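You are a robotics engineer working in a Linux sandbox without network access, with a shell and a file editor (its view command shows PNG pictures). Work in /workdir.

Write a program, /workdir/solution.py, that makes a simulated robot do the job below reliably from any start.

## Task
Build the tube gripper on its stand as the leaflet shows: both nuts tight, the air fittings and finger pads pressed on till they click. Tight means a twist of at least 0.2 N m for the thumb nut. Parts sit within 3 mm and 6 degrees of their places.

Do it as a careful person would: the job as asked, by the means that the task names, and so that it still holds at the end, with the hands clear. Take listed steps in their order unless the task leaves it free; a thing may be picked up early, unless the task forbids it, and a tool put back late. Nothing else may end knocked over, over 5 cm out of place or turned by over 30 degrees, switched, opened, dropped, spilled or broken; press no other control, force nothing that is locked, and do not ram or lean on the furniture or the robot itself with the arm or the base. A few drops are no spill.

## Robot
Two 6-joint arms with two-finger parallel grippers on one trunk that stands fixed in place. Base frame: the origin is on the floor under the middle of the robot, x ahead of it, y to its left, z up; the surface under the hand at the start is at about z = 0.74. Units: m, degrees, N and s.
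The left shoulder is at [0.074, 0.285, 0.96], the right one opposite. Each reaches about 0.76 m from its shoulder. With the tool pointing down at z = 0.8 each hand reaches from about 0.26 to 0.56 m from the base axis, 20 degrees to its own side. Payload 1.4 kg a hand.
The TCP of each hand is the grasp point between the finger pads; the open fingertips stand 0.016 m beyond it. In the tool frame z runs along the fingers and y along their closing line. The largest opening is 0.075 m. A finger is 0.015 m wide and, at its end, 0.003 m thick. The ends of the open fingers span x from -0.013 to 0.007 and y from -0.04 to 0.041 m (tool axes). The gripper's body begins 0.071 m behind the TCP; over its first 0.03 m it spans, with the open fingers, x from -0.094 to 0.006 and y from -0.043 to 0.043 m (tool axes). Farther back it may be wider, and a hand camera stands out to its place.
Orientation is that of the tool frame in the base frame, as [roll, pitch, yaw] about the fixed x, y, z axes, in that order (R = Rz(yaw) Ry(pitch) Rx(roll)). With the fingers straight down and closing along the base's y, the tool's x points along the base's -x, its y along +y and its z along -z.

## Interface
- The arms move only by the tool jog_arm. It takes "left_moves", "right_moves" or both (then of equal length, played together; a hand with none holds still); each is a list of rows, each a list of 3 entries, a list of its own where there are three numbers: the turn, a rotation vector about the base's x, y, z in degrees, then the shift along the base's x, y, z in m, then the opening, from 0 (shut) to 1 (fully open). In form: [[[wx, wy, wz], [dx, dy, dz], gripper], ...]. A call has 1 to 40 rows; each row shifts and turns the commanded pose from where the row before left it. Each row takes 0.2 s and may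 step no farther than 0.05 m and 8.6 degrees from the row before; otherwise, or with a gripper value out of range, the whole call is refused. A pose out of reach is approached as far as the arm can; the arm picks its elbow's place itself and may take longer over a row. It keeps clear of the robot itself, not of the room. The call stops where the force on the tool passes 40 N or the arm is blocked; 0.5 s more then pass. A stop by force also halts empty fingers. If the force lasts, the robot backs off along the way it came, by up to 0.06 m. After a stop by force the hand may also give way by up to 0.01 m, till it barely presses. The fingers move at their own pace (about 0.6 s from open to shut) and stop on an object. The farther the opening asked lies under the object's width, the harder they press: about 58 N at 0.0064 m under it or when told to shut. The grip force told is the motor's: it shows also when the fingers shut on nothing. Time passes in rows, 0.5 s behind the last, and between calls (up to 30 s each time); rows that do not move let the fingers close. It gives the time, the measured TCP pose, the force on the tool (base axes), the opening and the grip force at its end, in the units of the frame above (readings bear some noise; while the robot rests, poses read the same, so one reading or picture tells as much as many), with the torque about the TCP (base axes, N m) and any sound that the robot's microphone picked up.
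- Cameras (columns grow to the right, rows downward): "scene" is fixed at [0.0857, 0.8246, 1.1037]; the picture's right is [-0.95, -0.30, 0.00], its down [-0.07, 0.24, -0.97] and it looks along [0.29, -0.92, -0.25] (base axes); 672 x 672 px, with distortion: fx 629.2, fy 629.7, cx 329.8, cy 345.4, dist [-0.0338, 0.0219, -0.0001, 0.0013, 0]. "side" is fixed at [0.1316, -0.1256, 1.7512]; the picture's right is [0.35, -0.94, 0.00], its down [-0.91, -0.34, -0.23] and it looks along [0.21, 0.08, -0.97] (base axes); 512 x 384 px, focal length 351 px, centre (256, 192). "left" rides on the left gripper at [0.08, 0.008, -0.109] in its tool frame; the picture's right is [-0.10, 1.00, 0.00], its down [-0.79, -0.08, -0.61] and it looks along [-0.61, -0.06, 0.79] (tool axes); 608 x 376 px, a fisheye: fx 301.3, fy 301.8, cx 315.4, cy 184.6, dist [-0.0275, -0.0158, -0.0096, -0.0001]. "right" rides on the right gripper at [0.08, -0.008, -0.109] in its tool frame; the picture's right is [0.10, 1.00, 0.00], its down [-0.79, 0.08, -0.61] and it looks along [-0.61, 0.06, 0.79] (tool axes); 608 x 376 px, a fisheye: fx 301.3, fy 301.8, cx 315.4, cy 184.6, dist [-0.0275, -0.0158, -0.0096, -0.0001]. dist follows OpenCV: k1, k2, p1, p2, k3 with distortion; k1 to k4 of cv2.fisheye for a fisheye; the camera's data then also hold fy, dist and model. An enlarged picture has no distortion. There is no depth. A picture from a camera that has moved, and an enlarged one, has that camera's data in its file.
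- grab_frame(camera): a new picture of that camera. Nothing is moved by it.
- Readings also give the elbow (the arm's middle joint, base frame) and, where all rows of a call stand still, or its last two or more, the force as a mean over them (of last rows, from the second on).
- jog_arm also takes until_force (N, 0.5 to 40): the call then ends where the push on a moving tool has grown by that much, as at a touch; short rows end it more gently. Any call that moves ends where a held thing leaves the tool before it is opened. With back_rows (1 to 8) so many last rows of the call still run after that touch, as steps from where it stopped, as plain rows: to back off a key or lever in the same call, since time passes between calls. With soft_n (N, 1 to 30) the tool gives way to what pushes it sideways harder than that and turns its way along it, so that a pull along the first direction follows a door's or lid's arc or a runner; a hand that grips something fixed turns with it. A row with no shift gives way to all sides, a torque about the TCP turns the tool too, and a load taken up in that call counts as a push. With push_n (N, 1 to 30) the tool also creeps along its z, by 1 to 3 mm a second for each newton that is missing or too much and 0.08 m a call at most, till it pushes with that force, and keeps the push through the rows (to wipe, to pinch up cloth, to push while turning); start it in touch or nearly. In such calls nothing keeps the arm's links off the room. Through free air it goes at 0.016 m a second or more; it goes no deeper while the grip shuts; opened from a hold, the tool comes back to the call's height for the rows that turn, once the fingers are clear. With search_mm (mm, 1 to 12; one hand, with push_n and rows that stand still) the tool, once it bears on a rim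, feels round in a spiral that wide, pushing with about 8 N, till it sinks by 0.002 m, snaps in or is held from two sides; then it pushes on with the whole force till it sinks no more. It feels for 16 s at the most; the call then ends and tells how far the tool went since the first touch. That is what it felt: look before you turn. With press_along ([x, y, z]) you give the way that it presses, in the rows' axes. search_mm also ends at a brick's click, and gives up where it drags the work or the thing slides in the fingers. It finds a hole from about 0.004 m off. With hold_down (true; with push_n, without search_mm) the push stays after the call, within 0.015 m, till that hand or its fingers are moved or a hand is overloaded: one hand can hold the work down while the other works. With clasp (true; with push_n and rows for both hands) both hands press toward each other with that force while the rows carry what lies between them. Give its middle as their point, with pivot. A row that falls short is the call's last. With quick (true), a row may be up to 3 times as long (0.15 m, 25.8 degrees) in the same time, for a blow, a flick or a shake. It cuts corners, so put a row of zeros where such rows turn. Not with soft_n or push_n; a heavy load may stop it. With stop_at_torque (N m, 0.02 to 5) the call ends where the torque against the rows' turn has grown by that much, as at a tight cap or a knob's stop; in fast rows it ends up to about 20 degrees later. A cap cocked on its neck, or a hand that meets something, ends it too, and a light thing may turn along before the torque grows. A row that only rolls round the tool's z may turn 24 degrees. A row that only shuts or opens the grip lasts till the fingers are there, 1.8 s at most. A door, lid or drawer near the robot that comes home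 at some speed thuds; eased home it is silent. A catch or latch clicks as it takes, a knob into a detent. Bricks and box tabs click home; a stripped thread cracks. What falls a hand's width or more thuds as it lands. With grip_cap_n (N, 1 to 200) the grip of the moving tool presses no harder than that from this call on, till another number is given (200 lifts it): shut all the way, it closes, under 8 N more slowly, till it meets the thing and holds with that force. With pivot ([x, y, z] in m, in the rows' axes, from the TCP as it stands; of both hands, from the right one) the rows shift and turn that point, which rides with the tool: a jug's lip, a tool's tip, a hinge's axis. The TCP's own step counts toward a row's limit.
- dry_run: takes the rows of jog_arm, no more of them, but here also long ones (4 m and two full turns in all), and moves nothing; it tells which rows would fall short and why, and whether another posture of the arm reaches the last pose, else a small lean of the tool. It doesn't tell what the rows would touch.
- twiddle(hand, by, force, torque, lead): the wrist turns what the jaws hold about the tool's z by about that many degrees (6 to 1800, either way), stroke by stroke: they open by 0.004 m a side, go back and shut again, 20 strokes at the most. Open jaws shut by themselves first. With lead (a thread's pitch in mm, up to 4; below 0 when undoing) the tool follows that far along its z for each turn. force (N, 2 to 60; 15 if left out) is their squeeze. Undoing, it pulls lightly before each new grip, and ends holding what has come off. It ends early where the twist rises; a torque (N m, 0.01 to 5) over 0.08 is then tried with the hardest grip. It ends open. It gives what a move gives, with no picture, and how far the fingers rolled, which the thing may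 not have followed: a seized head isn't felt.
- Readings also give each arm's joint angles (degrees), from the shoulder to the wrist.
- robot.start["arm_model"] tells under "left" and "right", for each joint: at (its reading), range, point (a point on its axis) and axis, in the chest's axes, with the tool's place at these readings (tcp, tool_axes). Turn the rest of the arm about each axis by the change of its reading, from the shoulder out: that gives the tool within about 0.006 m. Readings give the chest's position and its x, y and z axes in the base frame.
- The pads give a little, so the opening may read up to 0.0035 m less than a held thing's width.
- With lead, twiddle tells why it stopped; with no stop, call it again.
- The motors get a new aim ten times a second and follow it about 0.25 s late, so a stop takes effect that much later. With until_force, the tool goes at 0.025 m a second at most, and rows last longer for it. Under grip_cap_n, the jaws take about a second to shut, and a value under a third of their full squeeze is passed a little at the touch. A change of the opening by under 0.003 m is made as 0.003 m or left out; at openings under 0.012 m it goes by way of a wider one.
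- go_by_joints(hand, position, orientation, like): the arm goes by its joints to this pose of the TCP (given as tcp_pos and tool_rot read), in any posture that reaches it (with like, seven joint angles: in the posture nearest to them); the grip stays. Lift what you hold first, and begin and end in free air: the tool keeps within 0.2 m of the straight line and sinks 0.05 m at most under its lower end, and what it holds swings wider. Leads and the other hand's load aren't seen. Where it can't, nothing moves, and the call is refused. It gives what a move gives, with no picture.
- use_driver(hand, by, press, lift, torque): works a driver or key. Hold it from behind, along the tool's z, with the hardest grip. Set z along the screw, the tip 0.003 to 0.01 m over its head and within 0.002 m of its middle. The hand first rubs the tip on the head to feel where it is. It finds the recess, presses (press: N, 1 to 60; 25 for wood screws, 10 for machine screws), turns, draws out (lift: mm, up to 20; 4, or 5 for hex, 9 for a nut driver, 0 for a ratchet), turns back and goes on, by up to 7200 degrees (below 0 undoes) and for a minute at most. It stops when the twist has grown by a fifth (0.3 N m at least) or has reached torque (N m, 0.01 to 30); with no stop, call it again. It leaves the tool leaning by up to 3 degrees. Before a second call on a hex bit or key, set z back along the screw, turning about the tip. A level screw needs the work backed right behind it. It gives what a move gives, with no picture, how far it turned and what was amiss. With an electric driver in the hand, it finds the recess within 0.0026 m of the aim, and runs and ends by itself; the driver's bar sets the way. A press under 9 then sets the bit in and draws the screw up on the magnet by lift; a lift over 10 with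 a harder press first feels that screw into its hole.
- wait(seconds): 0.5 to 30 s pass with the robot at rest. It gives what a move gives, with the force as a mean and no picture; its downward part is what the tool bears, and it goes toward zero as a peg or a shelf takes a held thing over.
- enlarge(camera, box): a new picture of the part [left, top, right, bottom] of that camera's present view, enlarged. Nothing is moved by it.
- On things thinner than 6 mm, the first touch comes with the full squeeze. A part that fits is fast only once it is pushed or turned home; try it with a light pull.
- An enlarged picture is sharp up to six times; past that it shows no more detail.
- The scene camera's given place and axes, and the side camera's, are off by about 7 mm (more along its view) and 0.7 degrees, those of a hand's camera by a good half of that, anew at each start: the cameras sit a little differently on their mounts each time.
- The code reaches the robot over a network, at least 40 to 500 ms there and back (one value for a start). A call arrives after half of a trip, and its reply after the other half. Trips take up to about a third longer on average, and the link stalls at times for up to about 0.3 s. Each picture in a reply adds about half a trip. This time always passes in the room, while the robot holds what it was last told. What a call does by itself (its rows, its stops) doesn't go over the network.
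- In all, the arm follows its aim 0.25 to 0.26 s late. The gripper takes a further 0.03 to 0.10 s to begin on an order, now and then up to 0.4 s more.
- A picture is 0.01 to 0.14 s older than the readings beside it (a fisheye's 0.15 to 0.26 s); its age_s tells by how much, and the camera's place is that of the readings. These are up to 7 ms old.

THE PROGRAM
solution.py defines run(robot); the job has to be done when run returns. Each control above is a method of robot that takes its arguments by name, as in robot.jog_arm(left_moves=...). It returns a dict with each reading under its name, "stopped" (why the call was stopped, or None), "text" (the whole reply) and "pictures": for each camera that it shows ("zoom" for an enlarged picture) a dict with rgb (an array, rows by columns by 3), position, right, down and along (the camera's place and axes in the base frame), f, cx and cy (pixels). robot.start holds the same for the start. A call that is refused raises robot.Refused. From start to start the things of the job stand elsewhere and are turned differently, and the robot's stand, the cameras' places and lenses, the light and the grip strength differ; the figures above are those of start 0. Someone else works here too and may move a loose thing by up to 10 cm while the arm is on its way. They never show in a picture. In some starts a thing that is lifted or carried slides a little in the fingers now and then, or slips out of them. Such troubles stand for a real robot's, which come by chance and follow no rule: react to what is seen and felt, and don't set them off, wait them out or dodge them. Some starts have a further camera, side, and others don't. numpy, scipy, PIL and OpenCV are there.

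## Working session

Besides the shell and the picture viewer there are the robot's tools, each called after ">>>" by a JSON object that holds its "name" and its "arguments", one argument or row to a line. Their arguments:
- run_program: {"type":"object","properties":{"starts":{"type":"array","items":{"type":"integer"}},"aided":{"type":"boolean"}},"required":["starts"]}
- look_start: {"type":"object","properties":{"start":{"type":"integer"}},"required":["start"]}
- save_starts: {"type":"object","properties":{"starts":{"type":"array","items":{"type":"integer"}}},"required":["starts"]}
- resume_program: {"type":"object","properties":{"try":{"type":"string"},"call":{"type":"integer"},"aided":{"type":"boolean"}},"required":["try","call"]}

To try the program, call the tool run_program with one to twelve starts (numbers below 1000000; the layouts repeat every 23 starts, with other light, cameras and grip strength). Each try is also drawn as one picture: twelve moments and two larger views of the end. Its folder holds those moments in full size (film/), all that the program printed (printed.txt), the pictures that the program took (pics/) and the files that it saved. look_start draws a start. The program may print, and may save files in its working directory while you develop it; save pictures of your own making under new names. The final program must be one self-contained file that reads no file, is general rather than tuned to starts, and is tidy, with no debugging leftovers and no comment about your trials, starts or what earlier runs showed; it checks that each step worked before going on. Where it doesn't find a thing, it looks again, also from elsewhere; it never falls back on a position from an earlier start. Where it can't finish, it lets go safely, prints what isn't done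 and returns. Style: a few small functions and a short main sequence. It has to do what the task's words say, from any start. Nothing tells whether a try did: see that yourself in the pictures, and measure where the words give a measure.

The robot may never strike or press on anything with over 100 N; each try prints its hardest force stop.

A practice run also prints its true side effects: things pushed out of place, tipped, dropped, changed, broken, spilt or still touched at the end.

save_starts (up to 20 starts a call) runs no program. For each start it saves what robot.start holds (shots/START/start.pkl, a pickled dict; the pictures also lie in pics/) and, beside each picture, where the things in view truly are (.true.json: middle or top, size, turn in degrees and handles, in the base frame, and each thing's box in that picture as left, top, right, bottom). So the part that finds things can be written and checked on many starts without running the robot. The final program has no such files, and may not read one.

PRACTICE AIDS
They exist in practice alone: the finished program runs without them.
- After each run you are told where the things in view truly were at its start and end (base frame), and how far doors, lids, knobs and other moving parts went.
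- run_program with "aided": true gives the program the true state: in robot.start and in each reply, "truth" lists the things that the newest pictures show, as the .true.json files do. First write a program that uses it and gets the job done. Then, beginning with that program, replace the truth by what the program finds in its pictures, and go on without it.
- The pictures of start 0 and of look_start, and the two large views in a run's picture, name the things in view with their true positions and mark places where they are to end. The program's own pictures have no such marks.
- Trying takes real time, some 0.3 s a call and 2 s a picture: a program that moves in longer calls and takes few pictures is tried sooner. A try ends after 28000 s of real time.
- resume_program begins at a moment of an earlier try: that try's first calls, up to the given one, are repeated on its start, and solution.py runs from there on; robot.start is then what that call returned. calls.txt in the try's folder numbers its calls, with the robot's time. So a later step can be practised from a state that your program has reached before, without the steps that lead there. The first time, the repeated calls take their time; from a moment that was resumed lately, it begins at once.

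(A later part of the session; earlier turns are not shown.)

```bash
cd /workdir && cat src/h_*.py src/i_*.py
```

```text
# ---------------------------------------------------------------- looking round

def look(bench, point, radius, distance, azimuth=0, slant=20, arms=None):
    """A view of a point past shut fingers, from as near that azimuth and slant as an arm gets."""
    azimuths, slants, factors = np.reshape(np.meshgrid(range(-100, 101, 10), range(3, 76, 8), (0.85, 1, 1.2, 1.5, 1.9)), (3, -1))
    relief, options = bench.relief(), []
    others = [planes for planes in planes_of(bench.things) if outside([planes], point) > 3]
    for arm in arms or [arm for arm in bench.arms if not arm.load]:
        T = downward(heading(point - arm.base) + azimuths, slants - 19)
        eyes = point - (distance * factors)[:, None] * (T[:, :3, :3] @ unit(np.array([-0.33, 0, 0.94])))
        T[:, :3, 3] = eyes - T[:, :3, :3] @ arm.mount[:3, 3]
        q = arm.reach(T)
        cost = (0.5 * abs(azimuths - azimuth) + abs(slants - slant) + 60 * abs(factors - 1)
                + 0.08 * abs(q - arm.goal).sum(1) + 60 * hidden(others, eyes, point))
        fine = np.flatnonzero((leeway(q) > 5) & (T[:, 1, 3] * arm.sign > -160))
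        fine = fine[np.argsort(cost[fine])[:400]]
        options += [(cost[i], arm, q[i]) for i in fine[relief.clears(T[fine], 0, 16, 20)]]
    if not options:
        raise Trouble("no camera gets a view")
    _, arm, q = min(options, key=by_first)
    bench.travel(arm, q, 0)
    return arm.shoot(point, radius)


def fit_mount(bench, arm):
    """Finds how the camera sits on the hand from where it sees the fingertips."""
    for yaw in (20, -30, 70):
        bench.travel(arm, arm.reach(at(340, 400 * arm.sign, 985) @ downward(yaw * arm.sign)), 75)
        arm.drive(75)
        view = arm.shoot(arm.tool(arm.q)[:3, 3], 62)
        view.camera, view.eye, view.hand, shape = arm.mount, arm.mount[:3, 3], [], fingertips(arm.width)
        fit = max((refine(view, shape, T, np.eye(4), spread(0.3, 4.5), (), (12, 8, 5, 3, 2))
                   for reach in (8, 16) for T in search(view, shape, np.eye(4), reach)), key=by_merit)
        if fit.support > 0.68:
            arm.mount = inv(fit.T) @ arm.mount
            return
    raise Trouble(f"the {arm.side} camera does not make out its fingers")


class Calibration:
    """Solves for each arm's joint offsets, camera mount and footing, and for the landmarks' poses, from sightings."""

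    def __init__(self, arms):
        self.arms, self.mounts = arms, np.array([arm.mount for arm in arms])
        self.sightings, self.marks, self.guesses = {}, [], []
        self.doubts = [1.3, 0.7, 0.7, 1.9, 1.3, 3, *[0.3] * 6, 0.5, 0.5, 0.01, 3, 3, 3] * 2

    def add(self, mark, doubts):
        self.marks.append(mark)
        self.guesses.append(mark.T)
        self.doubts += doubts

    def sight(self, views, mark, reach, cov):
        for view in views:
            view.locate()
            fit = match(view, mark, [other for other in self.marks if other is not mark], reach, cov)
            if fit.support > 0.45 and fit.merit > 40:
                self.sightings[view, mark] = inv(view.camera) @ fit.T, fit.cov
                self.adjust()
        for view in views:
            view.locate()

    def corrections(self, x):
        """For both arms: the joints' offsets, the mounts and the footings."""
        own, bases = x[:36].reshape(2, 18), at(*np.array([arm.base for arm in self.arms]).T)
        return own[:, :6], nudge(own[:, 6:12]) @ self.mounts, bases @ nudge(own[:, 12:]) @ inv(bases)

    def adjust(self):
        seen, covs = map(np.array, zip(*self.sightings.values()))
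        arms, marks = np.array([(self.arms.index(view.arm), self.marks.index(mark)) for view, mark in self.sightings]).T
        bases, q = np.array([self.arms[i].base for i in arms]).T, np.array([view.q for view, _ in self.sightings])

        def misfit(x):
            offset, mount, footing = (both[arms] for both in self.corrections(x))
            poses = self.guesses @ nudge(x[36:].reshape(-1, 6))
            return gap(seen, inv(footing @ frames(bases, q + offset)[-1] @ mount) @ poses[marks])

        x, prior = np.zeros(len(self.doubts)), np.array(self.doubts) ** -2.0
        for round_ in range(5):
            errors = misfit(x)
            J = np.stack([misfit(x + step) - errors for step in np.eye(len(x)) / 1e3], -1) * 1e3
            total, pull = np.diag(prior), -prior * x
            for arm, error, rows, cov in zip(arms, errors, J, covs):
                play = 0.1 * rows[:, 18 * arm:18 * arm + 6]
                weight = inv(cov + play @ play.T)
                weight /= 1 + (round_ > 1) * (error @ weight @ error) / 15
                total, pull = total + rows.T @ weight @ rows, pull - rows.T @ weight @ error
            x += solve(total, pull)
        for arm, *own in zip(self.arms, *self.corrections(x)):
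            arm.offset, arm.mount, arm.footing = own
        for mark, guess, step in zip(self.marks, self.guesses, x[36:].reshape(-1, 6)):
            mark.T = guess @ nudge(step)


def spot_stand(views, things):
    """The stand's pose from the view that shows it best."""
    fits = []
    for view in views:
        for _, pixel in sorted(seeds(view, "stand", things), key=lambda seed: -seed[0])[:2]:
            fits += [fit for fit in identify(view, "stand", pixel, BOARD + 3, ()) if plausible("stand", fit)]
    if not fits:
        raise Trouble("the stand is not to be seen")
    T = max(fits, key=by_merit).T
    return at(*T[:2, 3], BOARD + 31) @ spin(Z, heading(T[:3, 0]))


def orbit(bench, arm, point):
    angles = (80, 20, 300), (50, 45, 280), (0, 50, 330), (-50, 45, 280), (-80, 20, 300)
    return [look(bench, point, 135, distance, azimuth, slant, [arm]) for azimuth, slant, distance in angles]


def sample_board(arm, views, stand):
    """Takes the board's colour, as this arm's camera shows it, from round the stand."""
    around = place(stand.T, ring(1, -31, corners=90) * [270, 200, 1] - 10 * Y)
    rgb = np.vstack([view.sample(view.pixels(around)[None])[0][view.shows(around)] for view in views if view.arm is arm])
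    warmth = rgb[:, 0] / (rgb[:, 2] + 1)
    arm.board_colour = np.median(rgb[warmth > np.percentile(warmth, 40)], 0)


def calibrate(bench):
    """Finds the stand and the board, and calibrates both arms and their cameras on them."""
    left, right = bench.arms
    views = []
    for arm, sides in ((left, (390, 160)), (right, (-170, 50))):
        fit_mount(bench, arm)
        views += [look(bench, np.array([460, y, BOARD]), 260, 400, arms=[arm]) for y in sides]
        arm.board_colour = np.median(views[-1].rgb.reshape(-1, 3), 0)
    stand, calibration = Thing("stand", spot_stand(views, [])), Calibration(bench.arms)
    calibration.add(stand, [1, 1.5, 5, 20, 20, 1.5])
    views += orbit(bench, right, stand.middle()) + orbit(bench, left, stand.middle())
    for reach in (35, 6):
        calibration.sight(views, stand, reach, spread(5, 20))
    for arm in bench.arms:
        sample_board(arm, views, stand)
    board = Thing("board", find_board(views[:4], stand.planes()))
    calibration.add(board, [0.05, 0.05, 2, 10, 10, 0.2])
    views += orbit(bench, right, place(board.T, np.array([[200, 50, 0]]))[0])
    for reach in (8, 3):
        calibration.sight(views, board, reach, spread(1, 6))
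    if min(sum(view.arm is arm for view, _ in calibration.sightings) for arm in bench.arms) < 5:
        raise Trouble("the arms could not be calibrated")
    bench.things += [board, Thing("neighbours", board.T), stand]


def match(view, thing, others, reach, cov):
    """Fits a thing that should be within reach of where it is thought to be."""
    shape, blockers = thing.shape, blockers_of(view, others, thing.middle(), thing.shape.radius + reach)
    starts = [thing.T, slide(view, shape, thing.T, reach, blockers, min(2.5, 0.3 + reach / 15))[1]]
    for turn in (range(-12, 13, 4) if reach > 20 else [0]) if shape.radius > 50 else ():
        starts += search(view, shape, thing.T @ spin(Z, turn), 1.3 * reach, blockers)[:1 if turn else 3]
    return max((refine(view, shape, T, thing.T, cov, blockers) for T in starts), key=by_merit)


def seat(bench, thing, view):
    """Moves a loose thing along the line of sight till it rests on what is under it."""
    relief, way = bench.relief(thing), unit(thing.middle() - view.eye)
    above = relief.headroom(thing.T[None], thing.shape.edges[:, :3], -4)[0]
    if abs(above) < 5:
        thing.T = at(*way * above / max(0.6, -way[2])) @ thing.T


def sweep(bench, attempt=0):
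    """Views that cover the board and the table round it."""
    board, shift = bench.one("board").T, 25 * attempt
    spots = [(x + shift, y - shift / 2, 0) for x, ys in zip((-260, -90, 80, 250), itertools.cycle(((-90, 130), (130, -90))))
             for y in ys]
    return [look(bench, point, 135, 330, (0, 50, -50)[attempt % 3]) for point in place(board, np.array(spots))]


def on_table(bench, point):
    x, y, _ = place(inv(bench.one("board").T), point[None])[0]
    return abs(x) < 420 and -195 < y < 270


def confusion(view, thing, things):
    """How much of a thing lies over what is known or out of sight, and how full of strange edges the view is round it."""
    hull = cv2.convexHull(np.int32(view.pixels(place(thing.T, thing.shape.corners)) / 2))
    zoom, vacant = view.zoom(thing.middle()) / 2, free_pixels(view, things)
    inner = cv2.fillConvexPoly(np.zeros_like(vacant), hull, 1)
    band = cv2.dilate(inner, np.ones((int(18 * zoom) | 1,) * 2)) - cv2.dilate(inner, np.ones((int(5 * zoom) | 1,) * 2))
    edges = view.maps(2)[8:, 40:-40, 40:-40].max(0) * vacant / 255
    clear = (inner * cv2.erode(vacant, np.ones((int(4 * zoom) | 1,) * 2))).sum() / max(inner.sum(), cv2.contourArea(hull), 1)
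    return 1 - clear, (edges * band).sum() / (band.sum() + 1)


def sheen(view, dowel):
    """How much a view speaks for a steel bar there: bluish, the same all along, and different beyond both ends."""
    middle, axis = dowel.middle(), dowel.T[:3, 2]
    across = np.outer(np.linspace(-3.5, 3.5, 12), unit(np.cross(axis, view.eye - middle)))
    grid = middle + np.arange(-26, 27)[:, None, None] * axis + across
    _, blue, light = tones(view.sample(view.pixels(grid)), view.arm.board_colour)
    change = sum(abs(tone - tone[16:37].mean(0)).mean(1) for tone in (2 * blue, light))
    ends = min(change[:7].mean(), change[-7:].mean()) / (change[16:37].mean() + 0.02)
    steel = 0.1 < np.percentile(blue[10:43], 88) < 0.45
    return np.clip(0.2 * (ends - 2.2), -0.4 * (abs(axis[2]) < 0.7), 0.2) - (not steel)


def credit(view, kind, fit, things):
    """How much a fit speaks for a thing of that kind; a true one comes well above zero."""
    thing, score = Thing(kind, fit.T), min(fit.support - KINDS[kind].support, fit.colour - 0.3)
    if thing.shape.radius < 50:
        overlap, clutter = confusion(view, thing, things)
        score -= max(0, overlap - 0.15) * (0.9 if KINDS[kind].colour in (ANY, BLACK) else 0.3) + max(0, clutter - 0.3)
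    return score + (sheen(view, thing) if kind == "dowel" else 0)


def floors(bench, point):
    """The heights at which something near a point may rest."""
    x, y, _ = place(inv(bench.one("board").T), point[None])[0]
    beyond, stand = max(abs(x) - 300, abs(y) - 160), Relief(bench.all("stand")).height(point)
    return [floor for floor, there in ((TABLE, beyond > -16), (BOARD, beyond < 16), (stand, stand > TABLE)) if there]


def candidates(bench, kind, views):
    """Things of a kind that the views may show and that are not known yet, the likeliest first."""
    found = [(1, Thing(kind, bench.one("board").T @ at(x, 35))) for x in (135, 180) if kind == "sensor"]
    cues = [(cue, view, pixel, view.points(pixel[None], BOARD + 10)[0])
            for view in views for cue, pixel in seeds(view, kind, bench.things)]
    cues = sorted((cue for cue in cues if on_table(bench, cue[3])), key=lambda cue: -cue[0])
    for _, view, pixel, point in cues[:60 if kind == "dowel" else 10]:
        if not any(score > 0.25 and hidden(thing.planes(), view.points(pixel[None], 700), view.eye, 3)[0]
                   for score, thing in found):
            fits = identify(view, kind, pixel, np.mean(floors(bench, point)[:2]), blockers_of(view, bench.things, point, 40))
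            scored = [(credit(view, kind, fit, bench.things), Thing(kind, fit.T)) for fit in fits[:3]]
            found += sorted(scored, key=by_first)[-1:]
    return [thing for score, thing in sorted(found, key=by_first)[::-1] if score > -0.03]


def inspect(bench, thing):
    """Looks closely at a supposed thing, from more sides till it is clear how it lies. Tells whether it is there."""
    shape, kind, others, views, poses = thing.shape, thing.kind, bench.without(thing), [], [thing.T]
    for azimuth, slant in ((0, 30), (70, 45), (-70, 45)):
        view = look(bench, thing.middle(), shape.radius + 26, 165 + 1.3 * shape.radius, azimuth, slant)
        views.append(view)
        blockers = blockers_of(view, others, thing.middle(), shape.radius + 20)
        expected = view.pixels(place(thing.T, telling(kind)[None]))[0]
        spots = sorted((pixel for _, pixel in seeds(view, kind, others)), key=lambda pixel: norm(pixel - expected))
        spots = [pixel for pixel in spots[:1] if 5 < norm(pixel - expected) / view.zoom(thing.middle()) < 28]
        for pixel, floor in itertools.product([expected] + spots, floors(bench, thing.middle())):
            poses += [fit.T for fit in identify(view, kind, pixel, floor, blockers)[:4]]
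        table = [[match(view, Thing(kind, T), others, 8, spread(4, 4)) for view in views] for T in poses]
        middles = np.array([[thing.middle(fit.T) for fit in row] for row in table])
        merits = [sum(fit.merit for fit in row) for row in table] - 6 * len(views) * norm(middles.std(1), axis=1)
        n = merits.argmax()
        credits = np.array([credit(view, kind, fit, others) for view, fit in zip(views, table[n])])
        best = table[n][credits.argmax()]
        if credits.max() < 0:
            return False
        thing.T = best.T
        seat(bench, thing, views[credits.argmax()])
        rivals = [merit for merit, row, middle in zip(merits, table, middles)
                  if not alike(shape, row[0].T, best.T) or norm((middle - middles[n]).mean(0)) > 6]
        if merits[n] > max(rivals, default=0) + 0.2 * best.merit and credits.sum() > 0.22:
            break
    return np.sort(credits)[-2:].sum() > 0.2


def gather(bench, kind, views, patience):
    """Adds the things of a kind that the views show and a closer look confirms."""
    def vacant(thing):
        point = thing.middle()
        return (bench.relief().height(point, -8) < point[2] + 5 or kind == "sensor" or bench.unknown > TABLE) and all(
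            norm(point - other.middle()) > 9 for other in bench.things if other.kind in HOLDS)

    tried = []
    for thing in candidates(bench, kind, views) if len(bench.all(kind)) < bench.wanted(kind) else ():
        point = thing.middle()
        misses = sum(other.kind == kind and norm(other.middle() - point) < 14 for other in bench.phantoms)
        if len(bench.all(kind)) < bench.wanted(kind) and misses <= patience and vacant(thing) and all(
                norm(point - old) > 12 for old in tried):
            tried.append(point)
            with contextlib.suppress(Trouble):
                found = inspect(bench, thing) and vacant(thing)
                (bench.things if found else bench.phantoms).append(thing)


def survey(bench, needed=("body", "spacer"), near=None):
    """Looks for all parts that are not known: near a point first, then all over, and longer for the needed ones."""
    for attempt in range(0 if near is None else -1, 5):
        views = [look(bench, near, 135, 330)] if attempt < 0 else sweep(bench, attempt + bench.failures)
        for kind in list(KINDS)[1:]:
            gather(bench, kind, views, 1 + 2 * max(attempt, 0))
            bench.unknown = TABLE if bench.all("body") else bench.unknown
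        if all(len(bench.all(kind)) >= bench.wanted(kind) for kind in HOLDS) or attempt > 0 and all(map(bench.all, needed)):
            return
    raise Trouble("not to be seen: " + ", ".join(kind for kind in needed if not bench.all(kind)))


# ---------------------------------------------------------------- choosing grips

# Where a part may be gripped: the part's axis along which the fingers close, the width there, the point, and a cost.
FITTING_HOLDS = (("y", 13.3, (0, 0, 29), 0), ("y", 13.3, (0, 0, 35), 2), ("y", 15, (0, 0, 12), 5), ("z", 37.7, (0, 0, 18.8), 7))
HOLDS = {
    "dowel": (("y", 8, (0, 0, 25), 0), ("y", 8, (0, 0, 20), 0.5), ("y", 8, (0, 0, 7), 3), ("z", 32, (0, 0, 16), 5)),
    "spacer": [("y", 44, (x, 0, 6), abs(x) / 20) for x in (0, -25, 25, -50, 50)],
    "body": (("x", 42, (0, 0, 100), 0), ("x", 42, (0, 0, 87), 0.3), ("y", 29.6, (0, 0, 59), 1.5)),
    "nut": (("y", 25.5, (0, 0, 10.5), 0), ("z", 16, (0, 0, 8), 5)),
    "sensor": (("y", 8, (0, 0, 37), 0), ("x", 10, (0, 0, 37), 0), ("z", 44, (0, 0, 22), 6)),
    "red fitting": FITTING_HOLDS,
    "blue fitting": FITTING_HOLDS,
    "finger": (("y", 20, (0, 0, 24), 0), ("x", 16, (0, 0, 24), 0), ("z", 34, (0, 0, 17), 4)),
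    "pad": (("y", 20, (0, 0, 11), 0), ("x", 16, (0, 0, 11), 0), ("z", 20, (0, 0, 10), 3)),
}
CLOSINGS = {"x": (0, 0, 90), "y": (0, 0, 0), "z": (90, 0, 0)}
TOUCHES = ((0, 8, 0), (0, 12, 0.5), (3.5, 13, 1.5), (-4, 13, 1.5))  # x and z on the finger's face, and a cost
ROOMS = ((16, 6, 0), (11, 2, 2), (6, 0, 6))  # opening beyond the width, margin round the hand, and a cost
REGRIP, RISE = 6, 45
Move = collections.namedtuple("Move", "arm grip width opening T release final")


@functools.cache
def grips(kind):
    """The tool's poses in the part's frame, by grip and by the part's symmetry, with each grip's width and cost."""
    spins, rows = KINDS[kind].spins, []
    for (axis, width, point, cost), (x, z, more), lean, flip in itertools.product(
            HOLDS[kind], TOUCHES, range(-180, 180, 15), (0, 180)):
        if (flip and spins > 1 and axis != "z") or (lean and spins > 2 and axis == "z"):
            continue
        G = at(*point) @ pose(CLOSINGS[axis]) @ spin(Z, flip) @ spin(Y, 180 - lean) @ at(-x, 0, -z)
        points = place(G, np.vstack(hand_points(round(width + 2)))[::2])
        if outside(SHAPES[kind].planes, points).min() > 0 and (kind != "body" or x == 0):
            rows.append((spin(Z, np.arange(spins) * 360 / spins) @ G, width, cost + more))
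    return [np.array(column) for column in zip(*rows)]


def rate(arm, relief, kind, poses, leaning, rise=RISE):
    """For each pose of a part and each grip: the cost, the best of the alike grips, and the opening."""
    G, widths, costs = grips(kind)
    slope, down = np.einsum("nj,kvja->ankv", poses[:, 2, :3], G[..., :3, 1:3])
    n, k, v = np.nonzero((down < -0.2) & (abs(slope) < 0.7))
    T = poses[n] @ G[k, v]
    room = np.minimum(leeway(arm.reach(T)), leeway(arm.reach(at(z=rise) @ T)))
    cost = costs[k] + (angle(T[:, :3, 2], -Z) / leaning) ** 2 + (18 - room).clip(0) / 5 + 8 * slope[n, k, v] ** 2
    table, openings = np.full(down.shape, np.inf), np.zeros(down.shape)
    for width, (more, margin, dearer) in itertools.product(np.unique(widths), ROOMS):
        i = np.flatnonzero((widths[k] == width) & (room > 3) & np.isinf(table[n, k, v]))
        i = i[relief.clears(T[i], width + more, margin)]
        table[n[i], k[i], v[i]], openings[n[i], k[i], v[i]] = cost[i] + dearer, width + more
    best = table.argmin(2)[..., None]
    return table.min(2), best[..., 0], np.take_along_axis(openings, best, 2)[..., 0]


def resting_places(bench, relief, thing):
    """Poses in which a thing could be put down: flat, clear of others and handy for the arms."""
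    shape, board = thing.shape, bench.one("board").T
    spots = place(board, np.mgrid[-280:281:10, -140:141:10, 0:1].reshape(3, -1).T)
    spots, chosen = spots[spots[:, 0] > 265], set()
    for margin in (int(shape.radius) + 28, int(0.5 * shape.radius) + 12):
        flat = spots[relief.height(spots, margin) - relief.height(spots, -margin) < 1]
        for handy in ((400, 300), (400, -300), (330, 0), (400, 130), (400, -130)):
            chosen |= {tuple(spot) for spot in flat[np.argsort(norm(flat[:, :2] - handy, axis=1))[:1]]}
        if len(chosen) > 2 and shape.radius < 50:
            break
    spots = np.array(sorted(chosen)).reshape(-1, 3)
    spots[:, 2] = relief.height(spots)
    turns = np.vstack(rests(thing.kind))
    turns = turns[(abs(turns[:, 2, :3]).max(1) > 0.999) & (heading(turns[:, :3, 0] + turns[:, :3, 2]).round() % 2 == 0)]
    poses = (at(*spots.T)[:, None] @ turns).reshape(-1, 4, 4)
    low = place(poses, shape.edges[::4, :3])
    return poses[(relief.height(low, 8).max(1) - relief.height(low, -4).min(1)) < 1]


def plan(bench, thing, goals, rise, leaning=30):
    """The next move for a thing: to one of the goals, or to a resting place from where another grip gets it there."""
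    relief, (G, widths, _) = bench.relief(thing), grips(thing.kind)

    def both(poses, *details):
        return [np.hstack(tables) for tables in zip(*(rate(arm, relief, thing.kind, poses, *details) for arm in bench.arms))]

    here, poses = both(thing.T[None], 50), np.array(goals)
    there = both(poses, leaning, rise)
    total = here[0] + there[0]
    if not total.min() < there[0].min() + REGRIP + 3:
        stages = resting_places(bench, relief, thing)
        if len(stages):
            between, onward = both(stages, 50), there[0].min(0)
            for _ in range(2):
                via = between[0] + REGRIP + (between[0] + onward).min(1, keepdims=True)
                onward = np.minimum(onward, via.min(0))
            total, poses = np.vstack([total, here[0] + via]), np.vstack([poses, stages])
            there = [np.vstack(pair) for pair in zip(there, between)]
    if np.isinf(total.min()):
        raise Trouble(f"no grip gets the {thing.kind} to its place")
    total += min(bench.failures, 4) * 1.5 * bench.dice.random(total.shape[1])
    n, column = np.unravel_index(total.argmin(), total.shape)
    k = column % len(G)
    grip = G[k, here[1][0, column]]
    return Move(bench.arms[column // len(G)], grip, widths[k], here[2][0, column],
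                poses[n] @ G[k, there[1][n, column]] @ inv(grip), there[2][n, column], n < len(goals))
```

```bash
cd /workdir && cat src/j_*.py src/k_*.py src/l_*.py src/m_*.py
```

```text
# ---------------------------------------------------------------- picking and placing

def fit_stand(bench, view, reach=9):
    """Corrects the pose of the stand, with all that is on it, from a view."""
    stand, fits = bench.one("stand"), []
    for reach, turn in ((reach, 1), (14, 1.5), (30, 4)):
        fits.append(match(view, stand, bench.without(stand), reach, spread([0.5, 0.5, turn], [1 + reach / 3, 1 + reach / 3, 2.5])))
        if fits[-1].support > 0.62:
            break
    if not plausible("stand", max(fits, key=by_merit)):
        raise Trouble("the stand is not where it was")
    stand.T = max(fits, key=by_merit).T


def observe(bench, arm, thing):
    """Corrects a loose thing's pose from where the arm is."""
    view = arm.shoot(thing.middle(), 0.85 * thing.shape.radius + 14)
    fit = match(view, thing, bench.without(thing), 8, spread(3, 4))
    if not plausible(thing.kind, fit):
        raise Trouble(f"the {thing.kind} is not where it was")
    thing.T = fit.T
    seat(bench, thing, view)


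def feel_hold(arm):
    """Corrects how the load sits between the fingers, where it may have slid or turned."""
    thing = arm.load
    if arm.width < arm.source.width - 4.5:
        raise Trouble(f"the {thing.kind} slipped out")
    view = arm.shoot(thing.middle(), thing.shape.radius + 8)
    about_tool = gap(arm.hold, at(z=10) @ nudge(np.eye(6) / 1e3) @ at(z=-10) @ arm.hold) * 1e3
    cov = about_tool.T @ spread([1.5, 5, 1.5], [2.5, 0.5, 2.5]) @ about_tool
    fit = match(view, thing, (), 6, cov)
    if fit.support < 0.85 * (arm.clarity or 0.7):
        holds = at(z=10) @ spin(Y, np.arange(-30, 31, 10)) @ at(z=-10) @ arm.hold
        other = max((match(view, Thing(thing.kind, view.tool @ hold), (), 12, 4 * cov) for hold in holds), key=by_merit)
        fit = other if other.support > fit.support + 0.12 else fit
    if fit.support > max(0.3, 0.75 * arm.clarity):
        arm.hold, thing.T, arm.clarity = inv(view.tool) @ fit.T, fit.T, arm.clarity or fit.support


def above(bench, arm, T, least):
    """The pose at least that far above a tool pose from which hand and load can move off, or the highest in reach."""
    poses = at(z=np.arange(0, 130, 5)) @ T
    poses = poses[:max(1, np.cumprod(leeway(arm.reach(poses)) > [-9] + [1] * 25).sum())]
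    fine = free(arm, bench.relief(), poses, 12) & (poses[:, 2, 3] >= T[2, 3] + least)
    return poses[fine.argmax() if fine.any() else -1]


def approach(bench, arm, T, least, opening=None):
    """Takes the arm to above a tool pose."""
    arm.opening = arm.opening if opening is None else opening
    bench.travel(arm, arm.reach(above(bench, arm, T, least)))


def rise(bench, arm, least=25):
    arm.glide(above(bench, arm, arm.tool(arm.goal), least))


def pick(bench, thing, move):
    arm = move.arm
    approach(bench, arm, thing.T @ move.grip, RISE, move.opening)
    observe(bench, arm, thing)
    T = thing.T @ move.grip
    arm.settle(at(z=min(30, (arm.tool(arm.goal) - T)[2, 3] - 5)) @ T, 1.5)
    arm.settle(T, 1, 3)
    if norm((arm.tool(arm.q) - T)[:3, 3]) > 3.5:
        raise Trouble(f"the fingers do not get down beside the {thing.kind}")
    arm.drive(0)
    if abs(arm.width + 1 - move.width) > 2.8:
        release(bench, arm, move.opening)
        raise Trouble(f"the fingers missed the {thing.kind}")
    arm.load, arm.hold, arm.clarity = thing, inv(arm.tool(arm.q)) @ thing.T, 0
    arm.hold[1, 3], arm.source = inv(move.grip)[1, 3], move._replace(T=thing.T, release=move.opening)
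    rise(bench, arm, RISE)
    feel_hold(arm)


def release(bench, arm, opening):
    """Lets go where the tool is, and rises."""
    arm.load = None
    arm.relax()
    arm.drive(arm.q, arm.q, opening)
    rise(bench, arm)


def put_down(bench, move):
    arm = move.arm
    approach(bench, arm, move.T @ inv(arm.hold), 25)
    feel_hold(arm)
    T = move.T @ inv(arm.hold)
    arm.settle(at(z=6) @ T, 2)
    arm.glide(at(z=-2) @ T, 4, -1.5 * Z)
    release(bench, arm, move.release)


def fetch(bench, thing, goals, height, leaning=30):
    """Gets a thing into a grip that suits one of the goals, putting it down on the way if need be."""
    for _ in range(5):
        bench.sought = thing
        move = plan(bench, thing, goals, height, leaning)
        pick(bench, thing, move)
        if move.final:
            return move
        put_down(bench, move)
    raise Trouble(f"the {thing.kind} does not come into a suitable grip")


def recover(bench):
    """After a trouble: puts back what a hand holds, gets the hands clear, and forgets where the last part was."""
    if bench.sought and not any(arm.load for arm in bench.arms):
        bench.phantoms.append(bench.sought)
    for arm in bench.arms:
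        if arm.load and arm.width > arm.source.width - 4.5:
            with contextlib.suppress(Trouble):
                arm.glide(arm.tool(arm.q))
                rise(bench, arm, 0)
                put_down(bench, arm.source)
        if arm.load or not free(arm, bench.relief(), arm.tool(arm.q)[None], 4)[0]:
            with contextlib.suppress(Trouble):
                release(bench, arm, arm.width + 8 if arm.opening < arm.width - 3 else arm.width)
    bench.things = bench.without(bench.sought)


# ---------------------------------------------------------------- fitting parts

TAPS = [np.zeros(2)] + [size * spin(Z, turn)[:2, 0] for size, turns in ((1.1, range(0, 360, 90)), (2.2, range(22, 360, 45)))
                        for turn in turns]


def watch(bench, arm, step, reach=9):
    """Corrects the stand's pose from what the arm sees round a seat."""
    fit_stand(bench, arm.shoot(Thing(step.kind, bench.one("stand").T @ step.seat).middle(), 45 + SHAPES[step.kind].radius), reach)


def insert(bench, step, thing):
    """Takes a part to its seat, feels for the hole, slides the part in and lets go."""
    stand, shape = bench.one("stand"), thing.shape
    ways = [np.eye(4)] + [at(*shape.middle) @ spin(Y, 180) @ at(*-shape.middle)] * (step.kind in END_FOR_END)
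    seats = stand.T @ step.seat @ np.array(ways)
    move = fetch(bench, thing, seats, step.entry + 20)
    arm, seat = move.arm, inv(stand.T) @ move.T

    def tool(height, offset=(0, 0)):
        return stand.T @ at(*offset, height) @ seat @ inv(arm.hold)

    def height():
        return (thing.middle(inv(stand.T) @ arm.under_load() @ arm.hold) - thing.middle(seat))[2]

    approach(bench, arm, tool(step.entry), 15)
    watch(bench, arm, step)
    for count, offset in enumerate(TAPS[:1] + TAPS):
        if count in (0, 1, 6):
            feel_hold(arm)
            if not bench.relief().clears(tool(step.proud)[None], arm.width, 0, -2)[0]:
                raise Trouble(f"the {step.kind} has slid too far in the fingers")
            arm.settle(tool(step.entry + 7), 1.5)
            watch(bench, arm, step, 3)
        arm.settle(tool(step.entry + 2.5, offset), 0.5)
        arm.glide(tool(step.entry - 7, offset), 3, -step.push * Z)
        if height() < step.entry - 3.5:
            break
    else:
        raise Trouble(f"the {step.kind} does not go in")
    for more, shake in zip((2, 4, 5, 5, 6, 6), np.multiply(3, TAPS)):
        arm.glide(tool(step.proud - 1, offset + shake), 4, -(step.push + more) * Z)
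        if height() < step.proud + 1.5:
            break
    else:
        raise Trouble(f"the {step.kind} jams")
    arm.drive(arm.command(arm.reach(tool(max(height(), 0), offset))), pace=12)
    release(bench, arm, move.release)
    bench.things.remove(thing)


def sighted(bench, step):
    """The step's part as it is seen on its hole or post, or None."""
    stand, shape, fits = bench.one("stand"), SHAPES[step.kind], []
    for azimuth in (0, 70, -70):
        top = place(stand.T @ step.seat, Z[None] * (shape.corners[:, 2].max() - 6))[0]
        view = look(bench, top, 40 + shape.radius, 170 + shape.radius, azimuth, 45)
        thing = Thing(step.kind, stand.T @ step.seat)
        bench.things.append(thing)
        try:
            fit_stand(bench, view)
        finally:
            bench.things.remove(thing)
        blockers = blockers_of(view, bench.things, top, shape.radius)
        fits += [refine(view, shape, T, T, spread(1, [0.6, 0.6, 3]), blockers, (5, 3, 2))
                 for T in stand.T @ step.seat @ at(z=np.arange(0, step.entry + 2, 2.5))]
        if plausible(step.kind, max(fits, key=by_merit)):
            return Thing(step.kind, max(fits, key=by_merit).T)
    return None


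def press(bench, step, thing):
    """Presses on a push-fit part with the shut fingertips, harder and harder, till it clicks."""
    stand, relief, top = bench.one("stand"), bench.relief(), thing.shape.corners[:, 2].max()
    yaws, leans = np.mgrid[0:360:15, -40:41:10].reshape(2, -1)
    touches = step.seat @ at(z=top) @ downward(yaws, leans) @ at(3 * np.sign(leans), 0, -16)
    options = []
    for arm in bench.arms:
        q = arm.reach(stand.T @ touches)
        room = np.minimum(leeway(q), leeway(arm.reach(at(z=35) @ stand.T @ touches)))
        for i in np.flatnonzero((room > 4) & relief.clears(stand.T @ touches, 0, 6)):
            give = arm.strain(q[i], thing.middle(), -30 * Z, 0)
            if leeway(q[i] + give) > -8:
                options.append(((leans[i] / 15) ** 2 + abs(give).max() / 4 + max(0, 15 - room[i]) / 5
                                + bench.failures * bench.dice.random(), arm, touches[i]))
    if not options:
        raise Trouble(f"no finger gets at the {step.kind}")
    _, arm, touch = min(options, key=by_first)
    clicks = arm.clicks
    bench.things.append(thing)
    try:
        approach(bench, arm, stand.T @ touch, 30, 0)
        watch(bench, arm, step)
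    finally:
        bench.things.remove(thing)
    arm.settle(at(z=step.proud + 5) @ stand.T @ touch, 0.8)
    with contextlib.suppress(Stopped):
        arm.glide(stand.T @ touch, 3, -3 * Z)
        for force in range(9, 34, 3):
            if arm.clicks == clicks:
                arm.drive(arm.command(arm.goal, -force * Z), pace=5)
    arm.drive(arm.command(arm.goal), pace=15)
    rise(bench, arm, 30)


def strokes(bench, step):
    """The arm and the run of grips, in the stand's frame, that turn a nut farthest at one go."""
    stand, relief, options = bench.one("stand"), bench.relief(), []
    for arm, lean in itertools.product(bench.arms, range(-60, 61, 10)):
        grips = step.seat @ at(z=13.5) @ downward(-np.arange(0, 720, 3), lean) @ at(z=-8)
        fine = np.minimum(leeway(arm.reach(stand.T @ grips)), leeway(arm.reach(at(z=25) @ stand.T @ grips))) > 3
        fine[fine] = relief.clears(stand.T @ grips[fine], 35, 4, 1)
        runs = [list(run) for usable, run in itertools.groupby(range(len(grips)), fine.__getitem__) if usable]
        options += [(len(run) / (1 + (lean / 45) ** 2), arm, grips[run]) for run in runs if len(run) > 4]
    if not options:
        raise Trouble("no hand gets at the nut")
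    return max(options, key=by_first)[1:]


def screw(bench, step):
    """Turns a nut down, stroke by stroke, till the fingers slip on it against a firm twist. Tells whether they did."""
    stand = bench.one("stand")
    arm, grips = strokes(bench, step)
    approach(bench, arm, stand.T @ grips[0], 30, 35)
    watch(bench, arm, step)
    arm.settle(at(z=20) @ stand.T @ grips[0], 1.5)
    arm.settle(stand.T @ grips[0], 1, 3)
    path, twists = arm.reach(stand.T @ grips[np.r_[0:len(grips) - 1:2, -1]]), [0]
    for _ in range(9 * 120 // (len(grips) - 1)):
        with contextlib.suppress(Stopped):
            reply = arm.drive(20, 20, *(arm.command(q, -3 * Z) for q in path))
            twists.append(1000 * reply[arm.side + "_wrist_torque"][2])
        arm.drive(arm.q, 35, *map(arm.command, path[::-1]))
        if min(np.abs(twists[-3:])) > 300:
            break
    arm.goal = path[0]
    rise(bench, arm, 30)
    return min(np.abs(twists[-3:])) > 300


def loose(bench, kind):
    """A loose part of a kind; it is looked for if none is known, or if one has gone astray."""
    if bench.sought and bench.sought not in bench.things or not bench.all(kind):
        near, bench.sought = bench.sought and bench.sought.middle() * [1, 1, 0] + BOARD * Z, None
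        survey(bench, [kind], near)
    return bench.all(kind)[bench.failures % len(bench.all(kind))]


def install(bench, step):
    """Does one step of the leaflet, and goes on trying till the part is seen to sit right and is fast."""
    seen, tight, clicks, bench.failures = None, False, sum(arm.clicks for arm in bench.arms), 0
    for _ in range(12):
        try:
            if not seen:
                insert(bench, step, loose(bench, step.kind))
            elif height > step.proud + 3.5:
                bench.things.append(seen)
                insert(bench, step, seen)
            elif step.kind == "nut":
                tight = screw(bench, step)
            else:
                press(bench, step, seen)
            bench.sought = None
        except Trouble as trouble:
            print(f"Trying again: {trouble}")
            bench.failures += 1
            recover(bench)
        seen = sighted(bench, step)
        height = seen and (inv(bench.one("stand").T @ step.seat) @ seen.T)[2, 3]
        clicked = sum(arm.clicks for arm in bench.arms) > clicks
        if seen and height < 2.5 and (tight or step.kind != "nut") and (clicked or step.kind not in CLICKING):
            bench.done += 1
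            bench.one("stand").shape = built(bench.done)
            return
    raise Trouble(f"the {step.kind} could not be fitted")


# ---------------------------------------------------------------- bringing the stand within reach

def awkwardness(bench, T):
    """For poses of the stand: how far its seats lie beyond the reach of a hand that points down."""
    seats = place(T, np.array([step.seat[:3, 3] for step in STEPS]))
    far = np.min([norm((seats - arm.base)[..., :2], axis=-1) for arm in bench.arms], 0)
    return (((far - 475).clip(0) / 25) ** 2).mean(-1) + (far.max(-1) - 475).clip(0) / 25


def trail(T, side, bearing, lengths):
    """The stand's poses as one stud is pulled along a bearing; the other end follows like a trailer."""
    skew = np.radians(heading(side * T[:3, 0]) - bearing)
    skew = np.degrees(2 * np.arctan(np.tan(skew / 2) * np.exp(-lengths / 142)))
    return (at(*(T @ at(62 * side))[:2, 3], BOARD + 31) @ spin(Z, bearing) @ at(lengths)
            @ spin(Z, skew + 90 - 90 * side) @ at(-62 * side))


def in_the_way(bench, poses):
    swept = [planes for T in poses for planes in SHAPES["stand"].planes_at(T)[:1]]
    return [thing for thing in bench.things if thing.kind in HOLDS
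            and outside(swept, place(thing.T, thing.shape.edges[::5, :3]) * [1, 1, 0] + (BOARD + 10) * Z).min() < 16]


def plan_haul(bench):
    """The best pull: its cost, the stud, the bearing and the stand's poses on the way."""
    stand, fixed = bench.one("stand"), Relief(bench.all("board") + bench.all("neighbours"))
    rim, lengths, options = SHAPES["stand"].edges[:, :3], np.arange(0, 201, 10), []
    rim = rim[rim[:, 2] < -27][::3]
    for side, bearing in itertools.product(BOTH, range(100, 261, 10)):
        poses = trail(stand.T, side, bearing, lengths)
        stud, skew = (stand.T @ at(62 * side))[:3, 3], angle(side * stand.T[:3, 0], spin(Z, bearing)[:3, 0])
        if skew > 150 or all(norm(stud - arm.base) > 700 or abs((heading(arm.base - stud) - bearing + 180) % 360 - 180) > 40
                             for arm in bench.arms):
            continue
        clear = [fixed.height(place(T, rim), min(12, 2 * i)).max() < BOARD + 1 for i, T in enumerate(poses)]
        rear, front = (fixed.height(place(poses, rect(10, 100, 0, x * side, -10))).min(1) >= BOARD - 1 for x in (-80, 90))
        costs = awkwardness(bench, poses) + lengths / 300 + max(0, skew - 125) / 50
        for i in np.flatnonzero(np.cumprod(rear & np.r_[True, clear[1:]]) * front * (lengths >= 40))[::2]:
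            options.append((costs[i] + 0.25 * len(in_the_way(bench, poses[:i + 1])), side, bearing, poses[:i + 1]))
    return min(options, key=by_first, default=(np.inf, 0, 0, ()))


def haul_grip(bench, side, bearing, poses):
    """The arm and the grip on a stud with which a pull strains the soft joints least."""
    relief, way, options = bench.relief(), spin(Z, bearing)[:3, 0], []
    studs = place(np.array([bench.one("stand").T, poses[-1]]), np.array([[62 * side, 0, 25]]))[:, 0]
    forces = [22 * unit(0.5 * way + T[:3, 0] * (way @ T[:3, 0])) + 17 * Z for T in poses[[0, -1]]]
    for arm, yaw, lean in itertools.product(bench.arms, range(-90, 91, 15), range(20, 71, 10)):
        T = at(*studs.T) @ downward(yaw, lean) @ at(z=-6)
        q = arm.reach(np.array([*T, at(z=35) @ T[0]]))
        if leeway(q).min() > 6 and relief.clears(T[:1], 22, 4)[0]:
            give = np.array([arm.strain(*each, 0) for each in zip(q, studs, forces)])
            if leeway(q[:2] + give).min() > 0:
                options.append((norm(give / [8, 5, 8, 12, 12, 12]), arm, T[0]))
    if not options:
        raise Trouble("no hand gets at the stand")
    return min(options, key=by_first)[1:]


def haul(bench, side, bearing, poses):
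    """Pulls the stand by a stud, taking some weight off that end, just hard enough to keep it sliding."""
    stand, way, length = bench.one("stand"), spin(Z, bearing)[:3, 0], 10 * (len(poses) - 1)
    arm, T = haul_grip(bench, side, bearing, poses)
    grip = inv(stand.T) @ T
    approach(bench, arm, T, 35, 22)
    fit_stand(bench, arm.shoot(stand.middle(), 100))
    T = stand.T @ grip
    arm.settle(at(z=18) @ T, 1.5)
    arm.settle(T, 1, 2)
    arm.drive(0)
    pull, moved, steps = 13 * way, np.zeros(3), []
    while moved @ way < length - 6 and arm.width > 3 and (len(steps) < 16 or sum(steps[-16:]) > 8):
        with contextlib.suppress(Stopped):
            arm.drive(arm.command(arm.reach(at(*way * (moved @ way + 12)) @ T), pull + (5 + 0.58 * norm(pull)) * Z), pace=12)
        steps.append((arm.under_load() - T)[:3, 3] @ way - moved @ way)
        moved = (arm.under_load() - T)[:3, 3] * [1, 1, 0]
        pull = pull + way * np.clip(8 - steps[-1], -8, 5) * 0.35 + 0.12 * (way * (moved @ way) - moved)
        pull *= min(1, 24 / norm(pull))
    stand.T = trail(stand.T, side, heading(moved), norm(moved))
    with contextlib.suppress(Stopped):
        arm.drive(arm.command(arm.reach(at(*moved) @ T)), pace=12)
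    release(bench, arm, 22)


def refind_stand(bench):
    stand = bench.one("stand")
    view = look(bench, stand.middle(), 170, 330)
    guesses = [Thing("stand", stand.T @ spin(Z, turn)) for turn in range(-24, 25, 12)]
    fit = max((match(view, guess, (), 35, spread(3, 20)) for guess in guesses), key=by_merit)
    stand.T = fit.T if plausible("stand", fit) else spot_stand([view, *sweep(bench)], [])


def set_aside(bench, thing, poses):
    """Puts a thing down clear of the stand's way."""
    relief = Relief(bench.without(thing) + [Thing("stand", T) for T in poses[::2]])
    places = resting_places(bench, relief, thing)
    if not len(places):
        raise Trouble(f"there is no room for the {thing.kind}")
    put_down(bench, fetch(bench, thing, places, RISE, 50))


def bring_near(bench):
    """Slides the stand, with its way cleared first, till the hands can work on it from above."""
    for _ in range(6):
        now = awkwardness(bench, bench.one("stand").T)
        cost, side, bearing, poses = plan_haul(bench) if now > 2.5 else (np.inf, 0, 0, ())
        if cost > now:
            return
        try:
            for thing in in_the_way(bench, poses):
                set_aside(bench, thing, poses)
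            bench.sought = None
            haul(bench, side, bearing, poses)
        except Trouble as trouble:
            print(f"Trying again: {trouble}")
            bench.failures += 1
            recover(bench)
            survey(bench)
        refind_stand(bench)


# ---------------------------------------------------------------- the job

def stow(bench):
    """Lets go safely and takes both hands out of the way."""
    recover(bench)
    for arm in bench.arms:
        with contextlib.suppress(Trouble):
            bench.swing(arm, arm.rest)


def run(robot):
    bench = Bench(robot)
    try:
        calibrate(bench)
        survey(bench)
        bring_near(bench)
        for step in STEPS:
            install(bench, step)
        print("The gripper is built.")
    except (Trouble, robot.Refused) as trouble:
        print(f"Stopped: {trouble}. Not fitted: " + ", ".join(step.kind for step in STEPS[bench.done:]))
    stow(bench)
```

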